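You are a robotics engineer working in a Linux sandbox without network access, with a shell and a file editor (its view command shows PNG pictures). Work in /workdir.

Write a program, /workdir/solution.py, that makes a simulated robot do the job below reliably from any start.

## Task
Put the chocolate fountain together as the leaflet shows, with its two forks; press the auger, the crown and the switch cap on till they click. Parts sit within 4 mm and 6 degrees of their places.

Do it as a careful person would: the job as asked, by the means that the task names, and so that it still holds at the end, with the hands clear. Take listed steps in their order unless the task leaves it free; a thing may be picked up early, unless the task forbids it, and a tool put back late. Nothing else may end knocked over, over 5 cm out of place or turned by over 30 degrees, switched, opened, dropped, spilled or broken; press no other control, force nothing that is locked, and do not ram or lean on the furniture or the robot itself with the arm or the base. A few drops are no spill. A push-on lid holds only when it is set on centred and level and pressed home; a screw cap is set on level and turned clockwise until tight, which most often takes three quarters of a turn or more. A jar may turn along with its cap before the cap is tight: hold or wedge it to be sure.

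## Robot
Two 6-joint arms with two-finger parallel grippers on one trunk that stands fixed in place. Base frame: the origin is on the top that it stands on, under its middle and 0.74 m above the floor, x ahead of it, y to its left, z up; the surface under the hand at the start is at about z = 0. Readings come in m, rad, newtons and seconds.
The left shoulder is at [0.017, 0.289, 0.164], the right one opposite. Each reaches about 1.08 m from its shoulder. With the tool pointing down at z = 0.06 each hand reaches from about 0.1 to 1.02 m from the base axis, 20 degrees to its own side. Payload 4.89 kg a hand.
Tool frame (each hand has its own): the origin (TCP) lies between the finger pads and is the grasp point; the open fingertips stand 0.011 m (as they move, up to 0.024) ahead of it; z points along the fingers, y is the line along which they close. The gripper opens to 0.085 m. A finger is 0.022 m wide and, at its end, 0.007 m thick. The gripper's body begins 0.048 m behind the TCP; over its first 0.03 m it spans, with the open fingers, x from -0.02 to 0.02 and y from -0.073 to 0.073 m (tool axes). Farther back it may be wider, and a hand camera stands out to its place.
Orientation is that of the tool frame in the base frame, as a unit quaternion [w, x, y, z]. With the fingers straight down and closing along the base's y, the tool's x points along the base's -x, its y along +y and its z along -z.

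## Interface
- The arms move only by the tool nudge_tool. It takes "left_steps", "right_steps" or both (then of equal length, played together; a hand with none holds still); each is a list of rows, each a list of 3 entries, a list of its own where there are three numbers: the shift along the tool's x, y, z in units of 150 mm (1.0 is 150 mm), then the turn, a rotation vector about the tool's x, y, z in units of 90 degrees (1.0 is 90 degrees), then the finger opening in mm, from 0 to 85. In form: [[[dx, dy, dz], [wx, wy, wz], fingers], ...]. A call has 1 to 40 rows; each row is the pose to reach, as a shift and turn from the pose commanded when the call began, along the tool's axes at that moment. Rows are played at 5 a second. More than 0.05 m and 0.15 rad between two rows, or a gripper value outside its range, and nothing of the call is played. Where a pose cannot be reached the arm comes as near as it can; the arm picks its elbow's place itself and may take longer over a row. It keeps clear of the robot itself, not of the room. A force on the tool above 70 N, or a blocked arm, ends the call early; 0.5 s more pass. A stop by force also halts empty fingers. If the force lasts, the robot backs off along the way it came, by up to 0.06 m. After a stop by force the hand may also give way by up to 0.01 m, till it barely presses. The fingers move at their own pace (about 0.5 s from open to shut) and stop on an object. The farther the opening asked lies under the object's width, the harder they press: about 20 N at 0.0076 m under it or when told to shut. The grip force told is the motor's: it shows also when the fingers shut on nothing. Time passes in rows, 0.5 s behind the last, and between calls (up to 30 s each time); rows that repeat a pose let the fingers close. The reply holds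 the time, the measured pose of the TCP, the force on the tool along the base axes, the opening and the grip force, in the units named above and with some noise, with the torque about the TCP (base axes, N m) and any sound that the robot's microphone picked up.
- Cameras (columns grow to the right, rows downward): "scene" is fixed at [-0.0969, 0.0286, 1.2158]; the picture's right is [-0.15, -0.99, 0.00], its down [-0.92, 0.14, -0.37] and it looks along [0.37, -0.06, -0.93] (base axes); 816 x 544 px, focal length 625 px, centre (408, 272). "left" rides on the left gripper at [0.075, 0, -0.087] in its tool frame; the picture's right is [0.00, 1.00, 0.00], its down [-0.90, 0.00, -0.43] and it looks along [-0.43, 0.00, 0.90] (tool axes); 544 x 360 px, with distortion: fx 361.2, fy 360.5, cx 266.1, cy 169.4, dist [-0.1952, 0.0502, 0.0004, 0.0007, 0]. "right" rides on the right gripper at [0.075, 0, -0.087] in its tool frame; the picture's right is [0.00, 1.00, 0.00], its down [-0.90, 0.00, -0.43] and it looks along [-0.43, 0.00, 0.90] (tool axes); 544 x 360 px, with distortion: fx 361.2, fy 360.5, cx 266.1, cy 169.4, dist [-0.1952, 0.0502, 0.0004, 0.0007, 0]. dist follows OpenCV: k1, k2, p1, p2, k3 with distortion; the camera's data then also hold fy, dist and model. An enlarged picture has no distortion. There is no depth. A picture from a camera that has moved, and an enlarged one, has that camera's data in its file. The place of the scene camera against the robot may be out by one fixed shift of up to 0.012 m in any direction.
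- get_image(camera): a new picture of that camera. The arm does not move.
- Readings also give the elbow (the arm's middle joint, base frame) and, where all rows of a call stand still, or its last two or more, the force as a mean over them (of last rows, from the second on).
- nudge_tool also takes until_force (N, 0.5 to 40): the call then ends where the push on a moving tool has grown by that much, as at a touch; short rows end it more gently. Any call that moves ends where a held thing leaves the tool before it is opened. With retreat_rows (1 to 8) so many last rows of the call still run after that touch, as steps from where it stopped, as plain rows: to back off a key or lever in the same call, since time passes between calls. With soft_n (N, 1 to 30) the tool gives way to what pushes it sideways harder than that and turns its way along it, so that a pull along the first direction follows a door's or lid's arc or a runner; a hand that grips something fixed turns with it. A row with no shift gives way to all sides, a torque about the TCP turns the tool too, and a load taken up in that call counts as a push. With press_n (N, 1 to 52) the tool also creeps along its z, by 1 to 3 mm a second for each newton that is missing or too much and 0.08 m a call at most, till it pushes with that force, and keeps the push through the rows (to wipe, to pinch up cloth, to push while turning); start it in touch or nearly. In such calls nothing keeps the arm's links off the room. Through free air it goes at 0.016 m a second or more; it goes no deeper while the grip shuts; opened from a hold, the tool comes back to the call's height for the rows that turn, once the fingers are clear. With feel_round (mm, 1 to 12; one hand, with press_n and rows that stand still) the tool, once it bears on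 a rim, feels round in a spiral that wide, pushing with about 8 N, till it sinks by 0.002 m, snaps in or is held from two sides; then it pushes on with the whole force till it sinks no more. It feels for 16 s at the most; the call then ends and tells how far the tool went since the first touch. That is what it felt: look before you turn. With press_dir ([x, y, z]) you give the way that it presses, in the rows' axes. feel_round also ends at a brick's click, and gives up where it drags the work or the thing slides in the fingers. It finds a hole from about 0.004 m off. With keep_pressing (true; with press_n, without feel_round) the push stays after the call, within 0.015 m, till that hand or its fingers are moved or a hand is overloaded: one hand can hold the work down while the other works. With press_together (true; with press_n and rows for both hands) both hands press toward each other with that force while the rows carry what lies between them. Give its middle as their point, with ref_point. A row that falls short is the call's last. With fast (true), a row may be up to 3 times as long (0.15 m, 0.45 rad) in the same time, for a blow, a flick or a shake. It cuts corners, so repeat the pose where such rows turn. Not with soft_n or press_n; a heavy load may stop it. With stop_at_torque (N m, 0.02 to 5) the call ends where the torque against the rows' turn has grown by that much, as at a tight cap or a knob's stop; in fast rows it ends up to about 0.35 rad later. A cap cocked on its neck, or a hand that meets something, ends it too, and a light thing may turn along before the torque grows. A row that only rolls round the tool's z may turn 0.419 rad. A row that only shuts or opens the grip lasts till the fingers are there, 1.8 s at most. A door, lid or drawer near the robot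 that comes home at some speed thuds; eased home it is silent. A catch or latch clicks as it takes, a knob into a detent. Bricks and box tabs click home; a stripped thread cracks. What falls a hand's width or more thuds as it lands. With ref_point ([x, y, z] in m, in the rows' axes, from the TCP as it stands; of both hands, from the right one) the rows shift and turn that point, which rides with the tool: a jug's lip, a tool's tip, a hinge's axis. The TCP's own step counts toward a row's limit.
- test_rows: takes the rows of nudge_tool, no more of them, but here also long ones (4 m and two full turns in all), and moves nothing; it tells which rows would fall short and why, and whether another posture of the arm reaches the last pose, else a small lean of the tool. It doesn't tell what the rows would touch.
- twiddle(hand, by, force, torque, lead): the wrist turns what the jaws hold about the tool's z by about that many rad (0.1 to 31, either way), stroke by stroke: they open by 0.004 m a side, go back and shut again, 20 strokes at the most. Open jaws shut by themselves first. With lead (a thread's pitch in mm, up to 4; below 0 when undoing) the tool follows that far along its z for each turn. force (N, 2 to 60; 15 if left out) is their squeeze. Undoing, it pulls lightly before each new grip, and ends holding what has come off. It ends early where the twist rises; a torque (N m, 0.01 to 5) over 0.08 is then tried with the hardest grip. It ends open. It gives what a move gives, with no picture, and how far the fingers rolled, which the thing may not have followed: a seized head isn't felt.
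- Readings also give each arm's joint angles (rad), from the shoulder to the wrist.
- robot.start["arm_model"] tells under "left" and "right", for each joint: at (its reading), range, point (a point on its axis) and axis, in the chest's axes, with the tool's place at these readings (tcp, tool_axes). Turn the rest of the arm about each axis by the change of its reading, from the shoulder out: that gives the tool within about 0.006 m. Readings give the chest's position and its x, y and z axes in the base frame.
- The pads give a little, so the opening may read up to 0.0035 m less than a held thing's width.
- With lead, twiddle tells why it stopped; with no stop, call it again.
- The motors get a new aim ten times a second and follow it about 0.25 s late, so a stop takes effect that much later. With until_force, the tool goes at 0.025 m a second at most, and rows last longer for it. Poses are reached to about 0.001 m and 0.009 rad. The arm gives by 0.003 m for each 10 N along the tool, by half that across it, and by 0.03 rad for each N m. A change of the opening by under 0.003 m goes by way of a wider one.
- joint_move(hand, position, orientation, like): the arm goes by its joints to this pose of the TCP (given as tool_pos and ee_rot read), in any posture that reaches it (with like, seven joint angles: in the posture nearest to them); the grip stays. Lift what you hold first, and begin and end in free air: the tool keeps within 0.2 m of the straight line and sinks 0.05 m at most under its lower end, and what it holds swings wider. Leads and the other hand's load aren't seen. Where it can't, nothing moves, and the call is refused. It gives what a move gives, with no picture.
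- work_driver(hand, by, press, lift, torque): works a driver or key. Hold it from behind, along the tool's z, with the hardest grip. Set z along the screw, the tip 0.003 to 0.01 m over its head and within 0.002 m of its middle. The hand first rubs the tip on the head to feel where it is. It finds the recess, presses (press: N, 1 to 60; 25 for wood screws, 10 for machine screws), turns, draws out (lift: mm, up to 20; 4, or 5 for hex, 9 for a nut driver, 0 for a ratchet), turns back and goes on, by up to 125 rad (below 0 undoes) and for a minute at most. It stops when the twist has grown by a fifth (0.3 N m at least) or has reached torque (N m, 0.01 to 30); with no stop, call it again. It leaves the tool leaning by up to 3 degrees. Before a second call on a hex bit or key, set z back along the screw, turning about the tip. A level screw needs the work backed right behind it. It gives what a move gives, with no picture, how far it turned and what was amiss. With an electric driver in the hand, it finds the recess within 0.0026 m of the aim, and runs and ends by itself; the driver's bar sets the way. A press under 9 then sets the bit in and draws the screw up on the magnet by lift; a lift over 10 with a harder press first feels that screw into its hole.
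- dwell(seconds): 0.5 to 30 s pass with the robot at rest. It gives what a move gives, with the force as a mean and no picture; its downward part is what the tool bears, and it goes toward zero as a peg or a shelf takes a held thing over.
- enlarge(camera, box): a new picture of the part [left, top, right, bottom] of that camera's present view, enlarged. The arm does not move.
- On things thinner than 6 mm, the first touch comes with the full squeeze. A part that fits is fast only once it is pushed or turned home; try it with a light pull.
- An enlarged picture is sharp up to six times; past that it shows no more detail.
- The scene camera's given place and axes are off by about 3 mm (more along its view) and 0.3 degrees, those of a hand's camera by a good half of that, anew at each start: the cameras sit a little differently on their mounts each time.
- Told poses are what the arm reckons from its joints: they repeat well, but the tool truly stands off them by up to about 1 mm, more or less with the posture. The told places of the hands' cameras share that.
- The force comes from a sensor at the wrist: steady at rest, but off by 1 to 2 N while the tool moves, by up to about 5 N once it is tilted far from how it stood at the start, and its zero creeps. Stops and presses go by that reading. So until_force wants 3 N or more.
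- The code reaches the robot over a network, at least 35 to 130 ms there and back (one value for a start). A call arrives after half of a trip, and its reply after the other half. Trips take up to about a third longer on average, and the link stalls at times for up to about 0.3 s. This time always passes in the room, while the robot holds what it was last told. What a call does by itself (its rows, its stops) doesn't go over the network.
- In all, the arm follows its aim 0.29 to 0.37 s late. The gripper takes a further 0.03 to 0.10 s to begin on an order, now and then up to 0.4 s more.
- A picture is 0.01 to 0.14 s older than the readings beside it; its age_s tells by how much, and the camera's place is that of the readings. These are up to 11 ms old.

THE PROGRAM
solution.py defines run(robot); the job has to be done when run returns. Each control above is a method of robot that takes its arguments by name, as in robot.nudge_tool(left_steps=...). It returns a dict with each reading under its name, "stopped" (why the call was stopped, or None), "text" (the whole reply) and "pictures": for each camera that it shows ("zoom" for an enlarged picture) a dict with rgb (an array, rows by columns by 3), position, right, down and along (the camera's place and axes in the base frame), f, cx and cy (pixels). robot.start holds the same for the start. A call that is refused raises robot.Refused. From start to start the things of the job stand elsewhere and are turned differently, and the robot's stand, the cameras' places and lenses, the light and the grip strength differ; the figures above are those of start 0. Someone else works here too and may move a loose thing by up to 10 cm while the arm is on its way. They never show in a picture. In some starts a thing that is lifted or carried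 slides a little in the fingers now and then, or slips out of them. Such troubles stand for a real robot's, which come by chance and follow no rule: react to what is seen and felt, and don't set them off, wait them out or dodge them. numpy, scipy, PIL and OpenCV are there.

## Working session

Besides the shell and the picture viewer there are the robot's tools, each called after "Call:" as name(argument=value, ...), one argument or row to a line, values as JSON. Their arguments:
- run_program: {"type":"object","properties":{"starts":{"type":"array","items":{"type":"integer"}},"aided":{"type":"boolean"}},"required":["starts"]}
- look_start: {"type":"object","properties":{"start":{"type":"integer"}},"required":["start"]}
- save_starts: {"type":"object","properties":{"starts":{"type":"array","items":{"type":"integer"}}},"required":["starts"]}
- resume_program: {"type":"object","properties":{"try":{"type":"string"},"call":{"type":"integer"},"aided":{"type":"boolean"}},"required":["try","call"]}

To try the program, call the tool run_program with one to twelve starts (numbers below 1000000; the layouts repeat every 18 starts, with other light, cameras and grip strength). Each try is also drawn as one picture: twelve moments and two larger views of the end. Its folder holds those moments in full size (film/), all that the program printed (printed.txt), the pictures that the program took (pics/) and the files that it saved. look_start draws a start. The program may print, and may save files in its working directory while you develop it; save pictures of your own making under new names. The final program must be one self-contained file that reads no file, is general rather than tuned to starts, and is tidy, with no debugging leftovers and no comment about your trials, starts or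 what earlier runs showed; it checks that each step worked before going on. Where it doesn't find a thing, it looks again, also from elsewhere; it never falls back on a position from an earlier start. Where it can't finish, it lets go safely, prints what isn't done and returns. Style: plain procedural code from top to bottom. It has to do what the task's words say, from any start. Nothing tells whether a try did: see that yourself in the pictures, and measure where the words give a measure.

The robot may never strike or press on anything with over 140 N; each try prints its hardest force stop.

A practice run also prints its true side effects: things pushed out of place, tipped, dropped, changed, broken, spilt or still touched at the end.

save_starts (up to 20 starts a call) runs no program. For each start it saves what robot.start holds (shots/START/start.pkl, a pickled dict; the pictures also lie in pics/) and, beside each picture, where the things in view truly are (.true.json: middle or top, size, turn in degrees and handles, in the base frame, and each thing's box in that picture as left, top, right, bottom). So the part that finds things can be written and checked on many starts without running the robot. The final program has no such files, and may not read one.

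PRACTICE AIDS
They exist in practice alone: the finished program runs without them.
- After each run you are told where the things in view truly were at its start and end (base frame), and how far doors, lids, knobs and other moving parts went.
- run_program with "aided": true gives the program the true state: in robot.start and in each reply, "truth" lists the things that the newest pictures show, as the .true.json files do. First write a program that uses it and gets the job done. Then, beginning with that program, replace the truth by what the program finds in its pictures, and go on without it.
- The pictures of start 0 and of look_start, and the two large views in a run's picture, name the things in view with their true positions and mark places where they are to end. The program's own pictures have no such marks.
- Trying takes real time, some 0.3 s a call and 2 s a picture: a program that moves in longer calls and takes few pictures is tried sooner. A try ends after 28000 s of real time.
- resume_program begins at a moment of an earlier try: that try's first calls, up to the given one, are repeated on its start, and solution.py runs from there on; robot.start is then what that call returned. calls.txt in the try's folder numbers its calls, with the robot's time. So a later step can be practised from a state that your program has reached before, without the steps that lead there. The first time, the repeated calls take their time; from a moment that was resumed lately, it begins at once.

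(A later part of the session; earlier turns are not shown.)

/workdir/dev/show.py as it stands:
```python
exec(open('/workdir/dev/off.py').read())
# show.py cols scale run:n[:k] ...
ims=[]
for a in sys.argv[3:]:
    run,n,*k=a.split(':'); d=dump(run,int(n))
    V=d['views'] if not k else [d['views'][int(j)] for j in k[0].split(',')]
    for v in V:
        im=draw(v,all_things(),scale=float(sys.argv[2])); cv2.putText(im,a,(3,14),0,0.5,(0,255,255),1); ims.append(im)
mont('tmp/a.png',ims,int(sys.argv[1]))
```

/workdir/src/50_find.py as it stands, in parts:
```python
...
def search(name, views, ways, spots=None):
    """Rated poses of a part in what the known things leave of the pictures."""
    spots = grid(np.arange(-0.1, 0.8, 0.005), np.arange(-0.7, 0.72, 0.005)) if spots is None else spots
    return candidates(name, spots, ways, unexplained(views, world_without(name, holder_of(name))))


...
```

```bash
cd /workdir; cut -c1-220 runs/012_start22/log.txt
```

```text
  30   29 survey #1  
  30   29 find_parts  basin [247, 365, 32] t0 0.63; large tier [273, -208, 31] t0 0.74; middle tier [451, 259, 31] t0 0.72; small tier [556, -188, 16] t0 0.65; green fork [380, -181, 75] t0 0.49; yellow fork [430, -241, 
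  45   66 calibrate #2 left mount [ 0.9 -0.5 -0.5 -0.5  0.9 -0.1] bias [ 0.   0.  -0.1] base [332.9  90.9  15. ] t0.0 base q0.57 d[-0.1  0.1  0.1] 
  64   99 calibrate #3 right mount [ 1.5  0.6 -0.1  0.5 -0.8  0.8] bias [ 0.6  0.4 -1.3] base [332.9  90.9  15. ] t0.0 base q0.62 d[-0.1 -0.1 -0.1] 
  64   99 find_parts  basin [247, 365, 39] t6 0.63; large tier [274, -207, 31] t0 0.74; middle tier [451, 260, 31] t0 0.72; small tier [557, -187, 16] t0 0.65; green fork [381, -180, 75] t0 0.50; yellow fork [431, -240, 
  70  117  examine #4 right cap True mid [202.8  67.7  23.5] t0.0: r0.56 q0.78 t2, r0.57 q0.74 t3, r0.48 q0.58 t175, r0.49 q0.55 t173, r0.57 q0.77 t2 
  70  117  next_plan #5 cap: cap right 1.9 tilt 0 goal None 
  77  126   check_grip #6 True grip [-0.   0.8 29.2] ty0.4 tx0.1 cap q0.74 d[-0.9  0.2 -0. ] | cap q0.77 d[-0.3  0.1  0.2] 
  78  128  take #7 cap True open 25.7/26.0 F35 cap q0.81 d[-0.   0.3  0. ] | cap q0.74 d[-0.9  0.2 -0. ] | cap q0.77 d[-0.3  0.1  0.2] 
  81  131  check_grip #8 True grip [-0.5  0.8 29.6] ty0.6 tx0.1 cap q0.80 d[ 0.3  0.4 -0.5] | cap q0.83 d[-0.3 -0.4  0.5] | cap q0.47 d[-0.1  0.7 -0.1] 
  81  131  seat_seen #9 seat [333.4 197.4  31.5] t0.0 off [0.4 1.6 0. ] switch q0.59 d[0.4 1.6 0.1] | switch q0.60 d[0.8 0.9 0.1] 
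  85  137   bear_down  4N left 0.5 at [-0.5  0.2] F [-0.5  0.   1.6] stop [] 
  86  139   bear_down  10N left -0.6 at [-0.8 -0.1] F [-1.3 -0.1 -1.5] stop ['heard: snap'] 
  86  139  insert  True off [-0.6 -0.1 -0.6] 
  89  142  seen_seated #10 cap True cap q0.79 d[-0.  -0.3 -0.4] 
  89  142 put_on  ===== cap True 
  95  150  examine #11 right basin True mid [246.3 367.4  32. ] t0.0: r0.75 q0.67 t0, r0.75 q0.67 t0, r0.75 q0.67 t0, r0.44 q0.34 t179, r0.38 q0.29 t163 
  95  150  next_plan #12 basin: basin right 2.5 tilt 10 goal None 
 102  161   check_grip #13 True grip [-2.6  0.2 28.6] ty9.5 tx0.2 basin q0.62 d[-0.1  0.2  0. ] | basin q0.58 d[-0.   0.2  0.1] 
 103  163  take #14 basin True open 52.4/52.8 F35 basin q0.60 d[-0.4  0.4  0. ] | basin q0.62 d[-0.1  0.2  0. ] | basin q0.58 d[-0.   0.2  0.1] 
 106  168  check_grip #15 True grip [-2.6  0.6 28.3] ty9.6 tx0.2 basin q0.64 d[-0.2  0.4  0.3] | basin q0.63 d[-0.   0.1  0.2] | basin q0.54 d[ 0.1  0.3 -0. ] 
 106  168  seat_seen #16 seat [332.9  90.6  73. ] t0.0 off [-0.  -0.3  0. ] motor q0.52 d[-0.  -0.3  0. ] | motor q0.52 d[-0.5 -0.2  0. ] 
 110  176   bear_down  4N left 0.3 at [-0.2 -0.3] F [ 0.3 -0.2 -0.9] stop [] 
 110  176  insert  True off [-0.2 -0.2  0.3] 
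 113  179  seen_seated #17 basin True basin q0.65 d[ 0.1 -0.3  0.1] 
 113  179 put_on  ===== basin True 
 119  187  examine #18 right auger True mid [ 468.  -154.1   77.3] t0.0: r0.64 q0.67 t0, r0.64 q0.67 t0, r0.64 q0.67 t0, r0.64 q0.67 t0, r0.09 q0.22 t89 
 119  187  next_plan #19 auger: auger right 3.2 tilt 0 goal None 
 126  199   check_grip #20 True grip [  0.5   0.3 131.6] ty0.1 tx0.1 auger q0.66 d[-0.3  0.2  0. ] | auger q0.65 d[0.3 0.2 0.3] 
 127  201  take #21 auger True open 8.0/8.0 F35 auger q0.58 d[0.5 0.2 0. ] | auger q0.66 d[-0.3  0.2  0. ] | auger q0.65 d[0.3 0.2 0.3] 
 130  205  check_grip #22 True grip [  0.2   0.7 131.2] ty0.2 tx0.0 auger q0.62 d[-0.2  0.5  0.4] | auger q0.64 d[0.1 0.1 0.2] | auger q0.67 d[ 0.   0.1 -0. ] 
 130  205  seat_seen #23 seat [333.3  91.   85.5] t0.0 off [0.4 0.2 0. ] motor q0.63 d[0.4 0.2 0. ] | motor q0.63 d[0.2 0.  0. ] 
 134  213   bear_down  4N left 0.4 at [-0.4 -0.1] F [-0.8 -0.3 -1.8] stop ['heard: snap'] 
 134  213  insert  True off [-0.7 -0.3  0.4] 
 137  216  seen_seated #24 auger True auger q0.66 d[-0.  -0.9 -0. ] 
 137  216 put_on  ===== auger True 
 151  240  examine #25 left tower True mid [443.4 581.9  20.1] t95.0: r0.44 q0.40 t95, r0.44 q0.40 t94, r0.44 q0.41 t94, r0.21 q0.27 t93, r0.24 q0.24 t85, r0.19 q0.28 t94, r0.44 q0.44 t95, r0.44 q0.44 t95, r0.44 q0.44 t9
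 151  240  next_plan #26 tower: tower left -0.6 tilt -110 goal [313.1 434.   40.8] t95.0 (6s)
 158  256   check_grip #27 True grip [ 82.4   0.  -14.3] ty-110.3 tx0.0 tower q0.55 d[-0.  -0.3  0.6] | tower q0.59 d[-0.2 -0.3  0.2] 
 159  258  take #28 tower True open 34.3/34.0 F34 tower q0.39 d[0.1 0.2 0. ] | tower q0.55 d[-0.  -0.3  0.6] | tower q0.59 d[-0.2 -0.3  0.2] 
 162  267   check_grip #29 True grip [ 82.9  -0.8 -12.5] ty-109.9 tx0.0 tower q0.48 d[-0.8 -0.  -1.9] | tower q0.50 d[-0.6  2.4  2.9] | tower q0.29 d[-0.1  1.4  3.9] 
 166  274   bear_down  4N left 6.9 at [0.2 0.3] F [0.8 0.7 0.7] stop ['heard: snap'] 
 168  277  set_down  True [313.1 434.   40.8] t95.0 
 180  294  examine #30 left tower True mid [313.9 371.4  35.1] t95.0: r0.41 q0.55 t96, r0.41 q0.55 t96, r0.22 q0.23 t85, r0.11 q0.20 t93, r0.10 q0.19 t95, r0.18 q0.26 t93, r0.39 q0.50 t96, r0.39 q0.50 t96, r0.39 q0.50 t9
 180  294  next_plan #31 tower: tower left 0.5 tilt 60 goal None 
 187  305   check_grip #32 True grip [-50.7   0.3  46. ] ty59.5 tx0.0 tower q0.62 d[-0.3  0.3 -0.4] | tower q0.61 d[ 0.  -0.3  0. ] 
 188  307  take #33 tower True open 39.3/39.0 F35 tower q0.42 d[ 0.1 -0.   0. ] | tower q0.62 d[-0.3  0.3 -0.4] | tower q0.61 d[ 0.  -0.3  0. ] 
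 191  315  check_grip #34 True grip [-50.2   0.2  46. ] ty59.4 tx0.1 tower q0.65 d[-0.1 -0.2  0.4] | tower q0.65 d[-0.3 -0.3  0.2] | tower q0.64 d[-0.2 -0.4  0.2] 
 191  315  seat_seen #35 seat [332.7  89.8  77. ] t0.0 off [-0.2 -1.1  0. ] basin q0.48 d[-0.2 -1.1 -0. ] | basin q0.29 d[-0.3 -0.2 -0. ] 
 196  334   bear_down  4N left -0.8 at [-0.  0.] F [-0.3  0.   2.2] stop [] 
 196  334  insert  True off [ 0.3 -0.3 -0.8] 
 199  339  seen_seated #36 tower True tower q0.55 d[0.2 0.4 0.2] 
 199  339 put_on  ===== tower True (16s)
 207  350  examine #37 left large tier True mid [ 272.9 -206.3   31. ] t0.0: r0.78 q0.88 t0, r0.78 q0.88 t0, r0.78 q0.88 t0, r0.22 q0.21 t141, r0.23 q0.19 t147 
 207  350  next_plan #38 large tier: large tier left 1.0 tilt 40 goal None 
 214  361   check_grip #39 True grip [-24.9   0.2  36.7] ty40.5 tx0.2 large tier q0.84 d[ 0.1  0.2 -0. ] | large tier q0.82 d[ 0.1 -0.2  0.4] 
 215  363  take #40 large tier True open 48.5/48.2 F35 large tier q0.89 d[-0.4  0.2  0. ] | large tier q0.84 d[ 0.1  0.2 -0. ] | large tier q0.82 d[ 0.1 -0.2  0.4] 
 218  368  check_grip #41 True grip [-24.7  -0.   36.4] ty40.6 tx0.1 large tier q0.72 d[-0.1 -0.2  0.3] | large tier q0.71 d[ 0.2 -0.2  0.4] | large tier q0.70 d[ 0.1 -0.3  0.9] 
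 218  368  seat_seen #42 seat [332.9  90.  107. ] t0.0 off [-0.  -0.9  0. ] tower q0.45 d[-0.  -0.9  0. ] | tower q0.45 d[-0.2  0.6  0. ] 
 223  384   bear_down  4N left 0.2 at [0.1 0.1] F [-1.5 -1.2  2.3] stop [] 
 223  384  insert  True off [0.3 0.2 0.1] 
 226  389  seen_seated #43 large tier True large tier q0.73 d[0.2 0.  0.1] 
 226  389 put_on  ===== large tier True (3s)
 232  398  examine #44 left middle tier True mid [451.  260.5  31. ] t0.0: r0.77 q0.86 t0, r0.77 q0.86 t0, r0.77 q0.86 t0, r0.77 q0.86 t0, r0.29 q0.44 t180 
 232  398  next_plan #45 middle tier: middle tier left 0.9 tilt 30 goal None 
 239  408   check_grip #46 True grip [-16.5   0.3  42.4] ty29.8 tx-0.1 middle tier q0.82 d[-0.1  0.3 -0. ] | middle tier q0.81 d[0.  0.1 0.2] 
 240  410  take #47 middle tier True open 43.2/43.4 F34 middle tier q0.82 d[-0.2  0.1  0. ] | middle tier q0.82 d[-0.1  0.3 -0. ] | middle tier q0.81 d[0.  0.1 0.2] 
 243  415  check_grip #48 True grip [-16.    0.1  43. ] ty29.8 tx-0.2 middle tier q0.66 d[-0.7  0.2 -0.3] | middle tier q0.67 d[ 0.   0.1 -0.1] | middle tier q0.68 d[ 0.1  0.1 -0.1] 
 243  415  seat_seen #49 seat [332.9  89.9 136.5] t0.0 off [-0. -1.  0.] tower q0.55 d[-0.  -1.   0.1] | tower q0.55 d[-0.  0.  0.] 
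 248  428   bear_down  4N left 0.4 at [-0.6  0.5] F [-0.7 -1.   2.1] stop [] 
 248  428  insert  True off [-0.4  0.4  0.4] 
 251  433  seen_seated #50 middle tier True middle tier q0.57 d[0.2 0.3 0.2] 
 251  433 put_on  ===== middle tier True (3s)
 259  444  examine #51 right small tier True mid [ 556.  -186.2   16. ] t0.0: r0.67 q0.78 t0, r0.67 q0.78 t0, r0.67 q0.78 t0, r0.21 q0.21 t156, r0.22 q0.19 t155 
 259  444  next_plan #52 small tier: small tier right 0.9 tilt 30 goal None 
 266  456   check_grip #53 True grip [-19.   -0.3  41.2] ty29.9 tx-0.2 small tier q0.77 d[-0.3 -0.1  0. ] | small tier q0.77 d[-0.5  0.6  1.9] 
 267  458  take #54 small tier True open 38.4/38.4 F35 small tier q0.79 d[0.3 0.  0. ] | small tier q0.77 d[-0.3 -0.1  0. ] | small tier q0.77 d[-0.5  0.6  1.9] 
 270  463  check_grip #55 True grip [-18.7   0.4  40.6] ty30.1 tx-0.4 small tier q0.59 d[0.2 0.7 0.6] | small tier q0.60 d[-0.2  0.2 -0.4] | small tier q0.59 d[-0.1  0.2 -0.2] 
 270  463  seat_seen #56 seat [333.4  90.3 165. ] t0.0 off [ 0.5 -0.5  0. ] tower q0.52 d[ 0.5 -0.5  0.1] | tower q0.50 d[-0.1  0.3  0.1] 
 274  473   bear_down  4N left 0.5 at [-0.1 -0.1] F [1.  0.2 1.7] stop [] 
 274  473  insert  True off [-0.4 -0.3  0.6] 
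 277  476  seen_seated #57 small tier True small tier q0.41 d[ 0.2 -0.1  0.2] 
 277  476 put_on  ===== small tier True 
 283  483  examine #58 right crown True mid [482.2  87.   26.5] t0.0: r0.74 q0.81 t0, r0.74 q0.81 t0, r0.37 q0.25 t145, r0.39 q0.25 t142, r0.33 q0.21 t159 
 283  483  next_plan #59 crown: crown right 1.4 tilt 0 goal None 
 290  493   check_grip #60 True grip [ 0.7  0.6 36.2] ty-0.6 tx0.1 crown q0.76 d[-0.8  0.2 -0. ] | crown q0.76 d[-0.3 -0.2  0.3] 
 291  494  take #61 crown True open 50.3/50.0 F34 crown q0.78 d[-0.2  0.1  0. ] | crown q0.76 d[-0.8  0.2 -0. ] | crown q0.76 d[-0.3 -0.2  0.3] 
 294  499  check_grip #62 True grip [ 0.7  0.8 36.6] ty-0.7 tx0.1 crown q0.72 d[-0.1  0.1 -0.4] | crown q0.72 d[-0.2 -0.2  0.3] | crown q0.42 d[-0.6 -0.6  0.8] 
 294  499  seat_seen #63 seat [332.9  90.  199.5] t0.0 off [ 0.  -0.9  0. ] tower q0.60 d[ 0.  -0.9 -0. ] | tower q0.36 d[1.  0.5 0. ] 
 298  505   bear_down  4N left -0.5 at [-0.7 -0.3] F [0.8 0.5 1.4] stop ['heard: snap'] 
 298  505  insert  True off [-0.6 -0.2 -0.5] 
 301  508  seen_seated #64 crown True crown q0.75 d[ 0.3  0.8 -0.2] 
 301  508 put_on  ===== crown True 
 307  516  examine #65 right green fork True mid [ 378.8 -178.8   74.7] t1.3: r0.55 q0.76 t1, r0.55 q0.76 t1, r0.55 q0.76 t1 
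 307  516  next_plan #66 green fork: green fork right 3.4 tilt 0 goal None 
 314  527   check_grip #67 True grip [ -0.5   0.4 119.2] ty0.1 tx0.3 green fork q0.59 d[-0.1  0.4 -0. ] | green fork q0.60 d[-2.8 -0.9 -0.2] 
 315  530  take #68 green fork True open 12.1/12.0 F35 green fork q0.64 d[ 0.7 -0.1  0. ] | green fork q0.59 d[-0.1  0.4 -0. ] | green fork q0.60 d[-2.8 -0.9 -0.2] 
 318  533  check_grip #69 True grip [ -1.2   0.1 117.9] ty1.2 tx0.3 green fork q0.60 d[ 0.5 -0.3 -0.1] | green fork q0.67 d[-0.1  0.1  0.1] | green fork q0.71 d[-0.1  0.2  0. ] 
 318  533  seat_seen #70 seat [309.7 -16.7  28. ] t0.0 off [ 0.9 -0.1  0. ] sleeve q0.65 d[ 0.9 -0.1  0. ] | sleeve q0.64 d[ 0.   0.1 -0. ] 
 322  543   bear_down  4N left 2.2 at [0.1 0.1] F [-0.1 -0.5  1.3] stop [] 
 322  543  insert  True off [-0.4 -0.   2.2] 
 325  547  seen_seated #71 green fork True green fork q0.37 d[1.9 0.6 0.1] 
 325  547 put_on  ===== green fork True 
 333  562  examine #72 left yellow fork True mid [ 429.1 -239.3   74.7] t1.7: r0.54 q0.76 t2, r0.52 q0.76 t2, r0.52 q0.76 t2, r0.54 q0.76 t2 
 333  562  next_plan #73 yellow fork: yellow fork right 3.4 tilt 0 goal None 
 342  576   check_grip #74 True grip [ -0.8   0.4 119.3] ty0.4 tx0.1 yellow fork q0.73 d[ 0.1  0.4 -0. ] | yellow fork q0.71 d[0.4 0.1 0.1] 
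 343  579  take #75 yellow fork True open 12.1/12.0 F35 yellow fork q0.70 d[0.4 0.3 0. ] | yellow fork q0.73 d[ 0.1  0.4 -0. ] | yellow fork q0.71 d[0.4 0.1 0.1] 
 346  583  check_grip #76 True grip [ -1.3   0.5 118.9] ty0.6 tx0.2 yellow fork q0.63 d[0.3 0.5 0.4] | yellow fork q0.64 d[-0.5 -0.4 -0.1] | yellow fork q0.49 d[-0.7  0.  -0.1] 
 346  583  seat_seen #77 seat [357.4 -16.8  28. ] t0.0 off [ 0.6 -0.1  0. ] sleeve q0.72 d[ 0.6 -0.1  0. ] | sleeve q0.74 d[-0.  0. -0.] 
 350  593   bear_down  4N left 1.2 at [0.  0.6] F [ 0.1 -0.7  1.1] stop [] 
 350  593  insert  True off [0.  0.3 1.2] 
 353  597  seen_seated #78 yellow fork True yellow fork q0.69 d[-0.1 -0.1  0.2] 
 353  597 put_on  ===== yellow fork True 
 355  600 cpu 69 s
```

View /workdir/runs/012_start22/film.png

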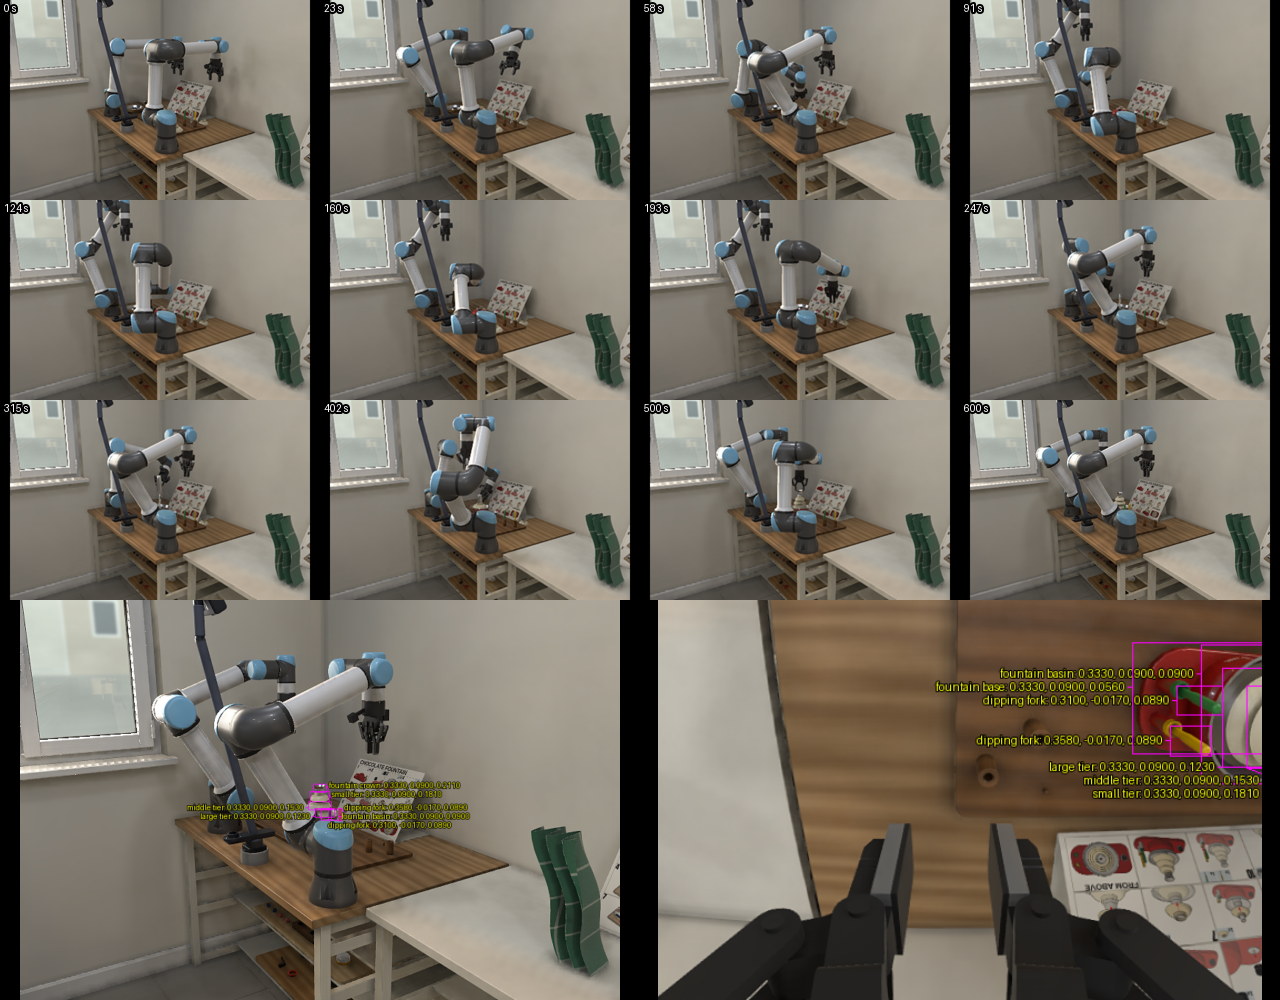

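```bash
cd /workdir; cat > dev/sum.py <<'EOF'
import sys,glob,re
# prints only the irregular lines of logs
for run in sys.argv[1:]:
  for f in sorted(glob.glob(f'/workdir/runs/{run}*/log.txt')):
    print('---',f.split('/')[-2]); L=open(f).read().split('\n'); pokes=0
    for l in L:
        w=l.split()
        if len(w)<3: 
            if l.strip(): print(l[:200])
            continue
        k=w[2]; show=False
        if k=='bear_down':
            left=float(w[5]); show=left>3 or left<-2.5 or 'NOSTOP' in l or w[3] in('20N','30N') or 'thud' in l
            if show and w[3]=='4N' and left>4.5:
                pokes+=1; show=pokes<=3 or pokes%10==0
        elif k=='insert':
            show=pokes>0 or 'False' in l; l+=' pokes %d'%pokes; pokes=0
        elif k=='next_plan': show='goal None' not in l or float(re.search(r'(left|right) (-?[\d.]+)',l).group(2))<-0.3
        elif k=='examine': show='False' in l or float(re.search(r'\] t([\d.]+)',l).group(1))>20
        elif k=='check_grip':
            q=[float(x) for x in re.findall(r' q([\d.]+)',l)]; show='False' in l or max(q)<0.38 or q[0]<max(q)-0.1
        elif k=='seat_seen':
            q=[float(x) for x in re.findall(r' q([\d.]+)',l)]; o=[float(x) for x in re.search(r'off \[(.*?)\]',l).group(1).split()]; show=max(q)<0.33 or max(map(abs,o))>2.2
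        elif k=='seen_seated': show='False' in l or float(re.search(r' q([\d.]+)',l).group(1))<0.36
        elif k in('take','put_on'): show='False' in l
        elif k=='calibrate': show=float(re.search(r' q([\d.]+)',l).group(1))<0.45
        elif k=='survey': show=int(w[0])>40
        elif k=='find_parts': show=int(w[0])>70 and 0
        else: show=True
        if show: print(l[:210])
EOF
python3 dev/sum.py 012
```

```text
--- 012_start21
 106  188   check_grip #13 True grip [-14.   -0.4  28.6] ty31.0 tx0.4 basin q0.51 d[ 0.4 -0.2 -0.1] | basin q0.65 d[-0.1 -0.1 -0.1] 
 114  204   bear_down  4N left 3.1 at [-0.6  0.7] F [-0.9 -0.8 -0.5] stop [] 
 166  297   bear_down  4N left 55.3 at [-0.1 -0. ] F [-0.6  0.3 -1.1] stop [] 
 169  302   bear_down  4N left 46.1 at [-0.1  0.3] F [-2.8  1.2 -1.2] stop [] 
 172  306   bear_down  4N left 44.2 at [-0.1 -0.3] F [-1.3 -0.4 -1.3] stop [] 
 190  334  insert  True off [1.2 1.2 0.3]  pokes 8
 208  361   check_grip #34 True grip [-24.9  -1.   38.4] ty39.6 tx0.3 large tier q0.74 d[ 0.7 -0.6 -0.1] | large tier q0.85 d[ 0.2 -0.3  0. ] 
 212  369  check_grip #36 True grip [-30.7  -0.6  44.4] ty38.6 tx0.1 large tier q0.23 d[-0.7 -0.1  1.8] | large tier q0.72 d[0.2 0.  0.2] | large tier q0.70 d[0.2 0.1 0.3] 
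 212  369  seat_seen #37 seat [336.2  39.2 107. ] t0.0 off [ 3.2 -0.7  0. ] tower q0.36 d[ 1.  -0.5 -0. ] | tower q0.54 d[-0.5  0.3  0.1] 
 220  387   bear_down  4N left 28.7 at [ 0.6 -0. ] F [-1.8  0.6 -2.6] stop [] 
 223  394  insert  True off [ 1.8  0.1 -0.7]  pokes 1
 245  431  seat_seen #46 seat [335.3  38.9 136.5] t0.0 off [ 2.4 -1.   0. ] tower q0.31 d[ 0.4 -0.2 -0. ] | tower q0.48 d[0.1 0.1 0. ] 
 272  483  seat_seen #53 seat [336.3  39.2 165. ] t0.0 off [ 3.4 -0.7  0. ] tower q0.34 d[ 0.  -0.7  0. ] | tower q0.45 d[-0.   0.4  0. ] 
 275  485  seat_seen #55 seat [336.1  39.  165. ] t0.0 off [ 3.2 -1.   0. ] tower q0.28 d[-0.8  0.2 -0. ] | tower q0.55 d[-0.1  0.3  0.1] 
 282  499  seen_seated #56 small tier True small tier q0.34 d[ 0.1 -0.3 -0.1] 
 299  526  seat_seen #62 seat [335.3  39.7 199.5] t0.0 off [ 2.3 -0.2  0. ] tower q0.30 d[ 0.9 -0.1  0. ] | tower q0.40 d[0.8 0.1 0. ] 
 327  574  seat_seen #69 seat [313.2 -69.6  28. ] t0.0 off [ 4.5 -2.   0. ] sleeve q0.22 d[ 0.1 -0.1  0. ] | sleeve q0.66 d[ 0.2 -0.  -0. ] 
 334  589  seen_seated #70 green fork False green fork q0.43 d[ 0.2 -1.2  0.1] 
 359  626  seat_seen #77 seat [361.3 -68.5  28. ] t0.0 off [ 4.6 -0.8  0. ] sleeve q0.26 d[ 0.2 -0.1 -0. ] | sleeve q0.69 d[ 0.  0. -0.] 
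 368  644 cpu 67 s
--- 012_start22
 151  240  examine #25 left tower True mid [443.4 581.9  20.1] t95.0: r0.44 q0.40 t95, r0.44 q0.40 t94, r0.44 q0.41 t94, r0.21 q0.27 t93, r0.24 q0.24 t85, r0.19 q0.28 t94, r0.44 q0.44 t95, r0.44 q0.44 t95, r0.4
 151  240  next_plan #26 tower: tower left -0.6 tilt -110 goal [313.1 434.   40.8] t95.0 (6s)
 166  274   bear_down  4N left 6.9 at [0.2 0.3] F [0.8 0.7 0.7] stop ['heard: snap'] 
 168  277  set_down  True [313.1 434.   40.8] t95.0 
 180  294  examine #30 left tower True mid [313.9 371.4  35.1] t95.0: r0.41 q0.55 t96, r0.41 q0.55 t96, r0.22 q0.23 t85, r0.11 q0.20 t93, r0.10 q0.19 t95, r0.18 q0.26 t93, r0.39 q0.50 t96, r0.39 q0.50 t96, r0.3
 196  334  insert  True off [ 0.3 -0.3 -0.8]  pokes 1
 318  533  check_grip #69 True grip [ -1.2   0.1 117.9] ty1.2 tx0.3 green fork q0.60 d[ 0.5 -0.3 -0.1] | green fork q0.67 d[-0.1  0.1  0.1] | green fork q0.71 d[-0.1  0.2  0. ] 
 355  600 cpu 69 s
--- 012_start25
  83  139  seat_seen #9 seat [333.7 147.9  31.5] t0.0 off [0.6 2.3 0. ] switch q0.65 d[0.5 2.2 0.1] | switch q0.79 d[1.1 1.  0.1] 
  87  145   bear_down  4N left 6.2 at [-0.  -0.5] F [-0.2 -0.3  0.1] stop [] 
  90  148   bear_down  4N left 6.7 at [-0.3 -0. ] F [-0.5 -0.5  0.4] stop [] 
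  93  152   bear_down  4N left 7.4 at [ 0.4 -0.2] F [ 0.2 -0.2  0.6] stop [] 
 103  165  insert  True off [-0.5 -0.7 -1. ]  pokes 5
 275  458   travel  FAILED right None 
 341  572 cpu 58 s
--- 012_start36
 108  208  take #13 basin False open 65.3/52.8 F0 basin q0.27 d[-1.   0.4 -0.5] | basin q0.38 d[ 0.4 -0.4  0.1] | basin q0.12 d[ 0.1 -0.   0. ] 
 114  218  examine #14 right basin False mid [246.2 383.4  32. ] t0.0: r0.01 q0.14 t5, r0.07 q0.21 t68, r0.06 q0.17 t67, r0.12 q0.31 t52, r0.12 q0.27 t94 
 125  232  look_round #15 basin ['0.76 [263.3 287.6  32. ] t0.0', '0.75 [263.7 287.7  34.8] t1.4', '0.54 [263.7 286.4  55.6] t173.6', '0.44 [264.9 286.1  56.6] t171.1'] 
 169  300    > {} [354.3 -66.7 257.6] F [ 0.1 -0.4  1.2] o0.0 stopped in row 10 (left hand): the held thing left the tool; the commanded pose is now the measured one
 169  303   travel  FAILED left stopped in row 10 (left hand): the held thing left the tool; the commanded pose is now the measured one 
 169  303  carry #27 FAILED 
 170  305  empty_hand  EMPTY left 
 170  305  find_base_again #28 [283.1  40.7  15. ] t0.0 auger q0.62 d[ 0.1 -0.1 -0. ] 
 181  320  look_round #29 auger ['0.65 [ 405.3 -169.9   76.6] t0.0', '0.34 [ 441.1 -206.9   20. ] t94.7', '0.27 [ 439.  -206.9   21.2] t93.7', '0.23 [ 456.1 -225.4   23.9] t88.5'] 
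 318  570  next_plan #66 crown: crown right -0.7 tilt 0 goal None 
 390  698 cpu 84 s
--- 012_start37
 186  306  take #34 large tier False open 60.4/48.2 F0 large tier q0.25 d[-0.7 -0.3  0.3] | large tier q0.18 d[-0.2  0.1  0.1] | large tier q0.86 d[-0.3  0.2  0. ] 
 196  322  examine #35 left large tier False mid [ 262.8 -254.2   31. ] t0.0: r-0.00 q0.05 t7, r0.06 q0.10 t161, r0.05 q0.09 t155, r0.05 q0.08 t164, r0.05 q0.09 t170, r0.04 q0.07 t167 
 207  338  look_round #36 large tier ['0.76 [ 305.7 -207.6   31. ] t0.0', '0.75 [ 305.6 -207.6   32.6] t1.3', '0.22 [ 306.7 -209.3   38.1] t150.8', '0.22 [ 307.2 -208.4   39.4] t159.1'] 
 343  586  seen_seated #71 green fork False green fork q0.21 d[ 0.9 -0.3 -0. ] 
 377  644 cpu 59 s
--- 012_start38
 104  182   check_grip #13 True grip [-10.1   0.8  28.8] ty20.6 tx-0.0 basin q0.49 d[-0.4  0.8 -0.1] | basin q0.63 d[-0.2  0.2  0. ] 
 224  391  examine #46 left small tier False mid [ 440.9 -120.6   31. ] t0.0: r0.02 q0.04 t5, r0.13 q0.12 t112, r0.07 q0.08 t122, r0.07 q0.09 t117, r0.06 q0.08 t114, r0.03 q0.07 t106 
 232  407  examine #47 right small tier False mid [179.2 -87.7  28.1] t15.9: r0.12 q0.26 t22, r0.02 q0.19 t114, r0.04 q0.20 t118, r0.04 q0.19 t131, r0.02 q0.17 t36 
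 240  423  examine #48 left small tier False mid [485.  385.   38.9] t15.2: r0.02 q0.08 t12 
 251  438  look_round #49 small tier ['0.72 [ 400.9 -174.8   31.1] t0.0', '0.65 [ 402.3 -174.1   35.9] t2.7', '0.56 [ 400.2 -174.9   40.1] t6.7', '0.25 [ 400.3 -176.1   37. ] t154.5'] 
 293  516  examine #57 left crown True mid [179.2 -87.8  19.8] t32.4: r0.77 q0.71 t33, r0.77 q0.71 t33, r0.77 q0.71 t33, r0.41 q0.25 t162, r0.42 q0.28 t149, r0.58 q0.66 t32, r0.58 q0.66 t32, r0.58 q0.67 t32, r0
 304  536  seat_seen #62 seat [332.7  40.8 199.5] t0.0 off [0. 0. 0.] tower q0.00 d[0. 0. 0.] | tower q0.00 d[0. 0. 0.] 
 363  635 cpu 78 s
```

```bash
cd /workdir; sed -n '/===== auger/,/===== large/p' runs/012_start21/log.txt | cut -c1-200; echo; sed -n '/take #7/,/===== cap/p' runs/012_start25/log.txt | cut -c1-200; grep -h "seat_seen" runs/012_start*/log.txt | grep switch | cut -c1-150; grep -h calibrate runs/012_start*/log.txt | cut -c1-150
```

```text
 143  250 put_on  ===== auger True 
 151  263  examine #25 left tower True mid [478.8 377.4  80. ] t0.0: r0.44 q0.59 t0, r0.44 q0.59 t0, r0.22 q0.19 t178, r0.21 q0.21 t176, r0.23 q0.20 t178 
 151  263  next_plan #26 tower: tower left 2.1 tilt 0 goal None 
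 158  276   check_grip #27 True grip [-0.4 -0.3 98.9] ty0.6 tx0.1 tower q0.60 d[ 0.1 -0.3 -0. ] | tower q0.61 d[ 0.6 -0.4  0. ] 
 159  278  take #28 tower True open 34.7/34.0 F28 tower q0.62 d[-0.7  0.4  0. ] | tower q0.60 d[ 0.1 -0.3 -0. ] | tower q0.61 d[ 0.6 -0.4  0. ] 
 162  284  check_grip #29 True grip [-1.2 -0.7 99.4] ty1.0 tx0.0 tower q0.63 d[ 0.4 -0.8 -0.4] | tower q0.62 d[ 0.1 -0.6  0. ] | tower q0.62 d[ 0.5 -0.5  0.6] 
 162  284  seat_seen #30 seat [333.7  38.7  77. ] t0.0 off [ 0.7 -1.2  0. ] basin q0.46 d[ 0.7 -1.2  0.2] | basin q0.46 d[-0.3 -0.8  0.2] 
 166  297   bear_down  4N left 55.3 at [-0.1 -0. ] F [-0.6  0.3 -1.1] stop [] 
 169  302   bear_down  4N left 46.1 at [-0.1  0.3] F [-2.8  1.2 -1.2] stop [] 
 172  306   bear_down  4N left 44.2 at [-0.1 -0.3] F [-1.3 -0.4 -1.3] stop [] 
 175  311   bear_down  4N left 30.8 at [ 0.1 -0.2] F [-0.5 -1.5 -1.6] stop [] 
 178  316   bear_down  4N left 23.5 at [-0.9 -0.3] F [-0.6 -0.3  0.5] stop [] 
 181  320   bear_down  4N left 24.5 at [-0.3 -0.3] F [-1.2 -0.7 -1.1] stop [] 
 184  324   bear_down  4N left 23.8 at [ 0.4 -0.6] F [-2.3 -2.7  0. ] stop [] 
 187  328   bear_down  4N left 23.4 at [0.3 0.2] F [-0.6 -1.1 -1.2] stop [] 
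 190  334   bear_down  4N left 0.3 at [-0.1  0.1] F [-0.5 -0.2  0.2] stop [] 
 190  334  insert  True off [1.2 1.2 0.3] 
 193  339  seen_seated #31 tower True tower q0.62 d[ 1.3 -0.9  0.3] 
 193  339 put_on  ===== tower True (3s)
 201  350  examine #32 right large tier True mid [ 259.2 -251.9   31. ] t0.0: r0.77 q0.88 t0, r0.77 q0.88 t0, r0.77 q0.88 t0, r0.23 q0.14 t160, r0.21 q0.18 t152 
 201  350  next_plan #33 large tier: large tier right 1.0 tilt 40 goal None 
 208  361   check_grip #34 True grip [-24.9  -1.   38.4] ty39.6 tx0.3 large tier q0.74 d[ 0.7 -0.6 -0.1] | large tier q0.85 d[ 0.2 -0.3  0. ] 
 209  363  take #35 large tier True open 48.0/48.2 F29 large tier q0.82 d[-0.4  0.1  0. ] | large tier q0.74 d[ 0.7 -0.6 -0.1] | large tier q0.85 d[ 0.2 -0.3  0. ] 
 212  369  check_grip #36 True grip [-30.7  -0.6  44.4] ty38.6 tx0.1 large tier q0.23 d[-0.7 -0.1  1.8] | large tier q0.72 d[0.2 0.  0.2] | large tier q0.70 d[0.2 0.1 0.3] 
 212  369  seat_seen #37 seat [336.2  39.2 107. ] t0.0 off [ 3.2 -0.7  0. ] tower q0.36 d[ 1.  -0.5 -0. ] | tower q0.54 d[-0.5  0.3  0.1] 
 215  372  check_grip #38 True grip [-30.2  -0.8  44.5] ty38.5 tx-0.0 large tier q0.70 d[-0.5 -0.1  0.2] | large tier q0.71 d[ 0.1 -0.   0. ] | large tier q0.70 d[ 0.  -0.1  0.1] 
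 215  372  seat_seen #39 seat [333.8  39.4 107. ] t0.0 off [ 0.8 -0.5  0. ] tower q0.37 d[ 0.8 -0.5  0. ] | tower q0.37 d[ 0.2 -0.8  0. ] 
 220  387   bear_down  4N left 28.7 at [ 0.6 -0. ] F [-1.8  0.6 -2.6] stop [] 
 223  394   bear_down  4N left -0.7 at [0.8 0.3] F [-1.5  0.4 -1.9] stop [] 
 223  394  insert  True off [ 1.8  0.1 -0.7] 
 226  399  seen_seated #40 large tier True large tier q0.70 d[-0.1 -0.4 -0.1] 
 226  399 put_on  ===== large tier True (3s)

  80  135  take #7 cap True open 25.5/26.0 F40 cap q0.78 d[0.4 0.5 0. ] | cap q0.70 d[-1.   0.3 -0. ] | cap q0.79 d[ 0.2  0.7 -0.7] 
  83  139  check_grip #8 True grip [-0.1  0.9 30.1] ty0.3 tx0.0 cap q0.81 d[ 0.4  0.4 -0.5] | cap q0.83 d[-0.  -0.2  0.3] | cap q0.83 d[-0.1 -0.2  0.4] 
  83  139  seat_seen #9 seat [333.7 147.9  31.5] t0.0 off [0.6 2.3 0. ] switch q0.65 d[0.5 2.2 0.1] | switch q0.79 d[1.1 1.  0.1] 
  87  145   bear_down  4N left 6.2 at [-0.  -0.5] F [-0.2 -0.3  0.1] stop [] 
  90  148   bear_down  4N left 6.7 at [-0.3 -0. ] F [-0.5 -0.5  0.4] stop [] 
  93  152   bear_down  4N left 7.4 at [ 0.4 -0.2] F [ 0.2 -0.2  0.6] stop [] 
  96  156   bear_down  4N left 6.7 at [ 0.2 -0.2] F [ 0.3 -0.8  0.8] stop [] 
  99  159   bear_down  4N left 6.4 at [0.2 0.3] F [ 0.7 -1.1  0.8] stop [] 
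 102  163   bear_down  4N left 0.4 at [-0.1  0.4] F [0.6 0.4 1.7] stop [] 
 103  165   bear_down  10N left -1.0 at [0.  0.2] F [ 0.5  0.7 -1.9] stop ['heard: snap'] 
 103  165  insert  True off [-0.5 -0.7 -1. ] 
 106  168  seen_seated #10 cap True cap q0.80 d[-0.1 -0.  -0.4] 
 106  168 put_on  ===== cap True 
 329  551  take #70 yellow fork True open 11.9/12.0 F40 yellow fork q0.66 d[0.6 0.5 0. ] | yellow fork q0.78 d[-0.5  0.9 -0. ] | yellow fork q0.72 d[-0.8 -0.  -0.1] 
 332  555  check_grip #71 True grip [  0.2   0.8 119.1] ty0.3 tx-0.0 yellow fork q0.70 d[0.6 0.3 0.3] | yellow fork q0.70 d[-1.2 -0.4 -0. ] | yellow fork q0.58 d[-2.3 -1.6 -0.5] 
 332  555  seat_seen #72 seat [357.8 -67.   28. ] t0.0 off [ 0.4 -0.1  0. ] sleeve q0.70 d[ 0.4 -0.1  0. ] | sleeve q0.69 d[-0.  -0.1 -0. ] 
 336  565   bear_down  4N left 1.4 at [0.6 0.3] F [0.1 0.7 0.2] stop [] 
 336  565  insert  True off [ 1.1 -0.3  1.4] 
 339  569  seen_seated #73 yellow fork True yellow fork q0.68 d[-0.1  0.4 -0.1] 
 339  569 put_on  ===== yellow fork True 
 341  572 cpu 58 s
  83  153  seat_seen #9 seat [333.3 146.5  31.5] t0.0 off [0.1 1.6 0. ] switch q0.70 d[0.1 1.6 0. ] | switch q0.63 d[-0.3 -0.3 -0. ] 
  81  131  seat_seen #9 seat [333.4 197.4  31.5] t0.0 off [0.4 1.6 0. ] switch q0.59 d[0.4 1.6 0.1] | switch q0.60 d[0.8 0.9 0.1] 
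  83  139  seat_seen #9 seat [333.7 147.9  31.5] t0.0 off [0.6 2.3 0. ] switch q0.65 d[0.5 2.2 0.1] | switch q0.79 d[1.1 1.  0.1] 
  87  174  seat_seen #9 seat [283.8 146.   31.5] t0.0 off [0.9 0.3 0. ] switch q0.55 d[0.9 0.3 0.1] | switch q0.60 d[ 0.8 -0.7  0.1] 
  83  132  seat_seen #9 seat [332.6 147.9  31.5] t0.0 off [-0.   1.8  0. ] switch q0.68 d[-0.   1.8  0.1] | switch q0.61 d[0.2 0.7 0.1] 
  83  150  seat_seen #9 seat [333.7 147.6  31.5] t0.0 off [1.1 1.8 0. ] switch q0.52 d[0.7 1.1 0.1] | switch q0.70 d[0.5 0.9 0. ] 
  47   80 calibrate #2 left mount [-1.2  0.1  0.9 -0.4 -1.8  0.5] bias [ 0.   0.  -0.7] base [333.   39.9  15. ] t0.0 base q0.52 d[-0.1  0.3  0.5] 
  66  116 calibrate #3 right mount [ 0.7  2.7  2.7  5.  -1.7  1.1] bias [ 0.1  1.1 -1.2] base [333.   39.9  15. ] t0.0 base q0.54 d[0.1 0.2 0.4] 
  45   66 calibrate #2 left mount [ 0.9 -0.5 -0.5 -0.5  0.9 -0.1] bias [ 0.   0.  -0.1] base [332.9  90.9  15. ] t0.0 base q0.57 d[-0.1  0.1  0.1] 
  64   99 calibrate #3 right mount [ 1.5  0.6 -0.1  0.5 -0.8  0.8] bias [ 0.6  0.4 -1.3] base [332.9  90.9  15. ] t0.0 base q0.62 d[-0.1 -0.1 -0.1] 
  47   71 calibrate #2 left mount [-1.7 -0.5  0.8 -0.4 -1.1  1.4] bias [ 0.   0.  -0.3] base [333.3  40.6  15. ] t0.0 base q0.54 d[0.  0.1 0.1] 
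  66  106 calibrate #3 right mount [-0.9  0.9 -2.6  3.  -0.8  1.3] bias [ 0.3  0.2 -0.6] base [333.3  40.6  15. ] t0.0 base q0.52 d[-0.   0.1  0.3] 
  47   83 calibrate #2 left mount [ 1.6 -1.5  2.2  1.3  4.9  0.3] bias [ 0.  0. -0.] base [283.1  40.7  15. ] t0.0 base q0.58 d[-0.   0.1  0.1] 
  66  117 calibrate #3 right mount [-0.2 -0.3  3.7 -2.9 -2.2 -1.3] bias [ 0.1 -0.7 -1.3] base [283.1  40.7  15. ] t0.0 base q0.57 d[-0.   0.1  0.2] 
  47   70 calibrate #2 left mount [ 0.8 -0.3  1.8  0.4  0.5 -0.7] bias [ 0.  0. -0.] base [332.3  41.   15. ] t0.0 base q0.53 d[-0.   0.1  0.1] 
  64   99 calibrate #3 right mount [-0.8  0.7 -0.6 -1.3  0.   0.2] bias [ 0.3  0.3 -0.8] base [332.3  41.   15. ] t0.0 base q0.63 d[-0.  -0.   0.3] 
  47   78 calibrate #2 left mount [ 0.3  1.5  4.  -3.7  2.3 -0.7] bias [ 0.   0.  -0.2] base [332.7  40.8  15. ] t0.0 base q0.46 d[0.1 0.1 0.1] 
  64  108 calibrate #3 right mount [ 1.4  1.3 -2.6  1.7 -0.3 -0.6] bias [ 0.5  0.2 -0.7] base [332.7  40.8  15. ] t0.0 base q0.59 d[-0.1  0.1  0.1] 
```

```bash
cd /workdir; export OMP_NUM_THREADS=1 OPENBLAS_NUM_THREADS=1; ls runs/012_start38 | head -60 | tr '\n' ' '; sed -n 1,12p runs/012_start38/calls.txt | cut -c1-150; python3 dev/show.py 4 0.55 012_start38:3:4 012_start38:4 012_start38:7 012_start38:18 012_start38:21 012_start38:46:0 012_start38:49:0,1
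```

```text
calls.txt d001_survey_.pkl d002_calibrate_left.pkl d003_calibrate_right.pkl d004_examine_cap.pkl d005_next_plan_cap.pkl d006_check_grip_right.pkl d007_take_.pkl d008_check_grip_right.pkl d009_seat_seen_cap.pkl d010_seen_seated_right_cap.pkl d011_examine_basin.pkl d012_next_plan_basin.pkl d013_check_grip_right.pkl d014_take_.pkl d015_check_grip_right.pkl d016_seat_seen_basin.pkl d017_seen_seated_right_basin.pkl d018_examine_auger.pkl d019_next_plan_auger.pkl d020_check_grip_right.pkl d021_take_.pkl d022_check_grip_right.pkl d023_seat_seen_auger.pkl d024_seen_seated_right_auger.pkl d025_examine_tower.pkl d026_next_plan_tower.pkl d027_check_grip_left.pkl d028_take_.pkl d029_check_grip_left.pkl d030_seat_seen_tower.pkl d031_seen_seated_left_tower.pkl d032_examine_large_tier.pkl d033_next_plan_large_tier.pkl d034_check_grip_left.pkl d035_take_.pkl d036_check_grip_left.pkl d037_seat_seen_large_tier.pkl d038_seen_seated_left_large_tier.pkl d039_examine_middle_tier.pkl d040_next_plan_middle_tier.pkl d041_check_grip_left.pkl d042_take_.pkl d043_check_grip_left.pkl d044_seat_seen_middle_tier.pkl d045_seen_seated_left_middle_tier.pkl d046_examine_small_tier.pkl d047_examine_small_tier.pkl d048_examine_small_tier.pkl d049_look_round_small_tier.pkl d050_examine_small_tier.pkl d051_next_plan_small_tier.pkl d052_check_grip_right.pkl d053_take_.pkl d054_check_grip_right.pkl d055_seat_seen_small_tier.pkl d056_seen_seated_right_small_tier.pkl d057_examine_crown.pkl d058_next_plan_crown.pkl d059_check_grip_left.pkl 1 1.4 s nudge_tool
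2 1.5 s test_rows
3 3.6 s nudge_tool
4 3.7 s get_image
5 3.8 s test_rows
6 6.5 s nudge_tool
7 6.6 s get_image
8 6.8 s test_rows
9 9.1 s nudge_tool
10 9.2 s get_image
11 9.3 s test_rows
12 11.8 s nudge_tool
```

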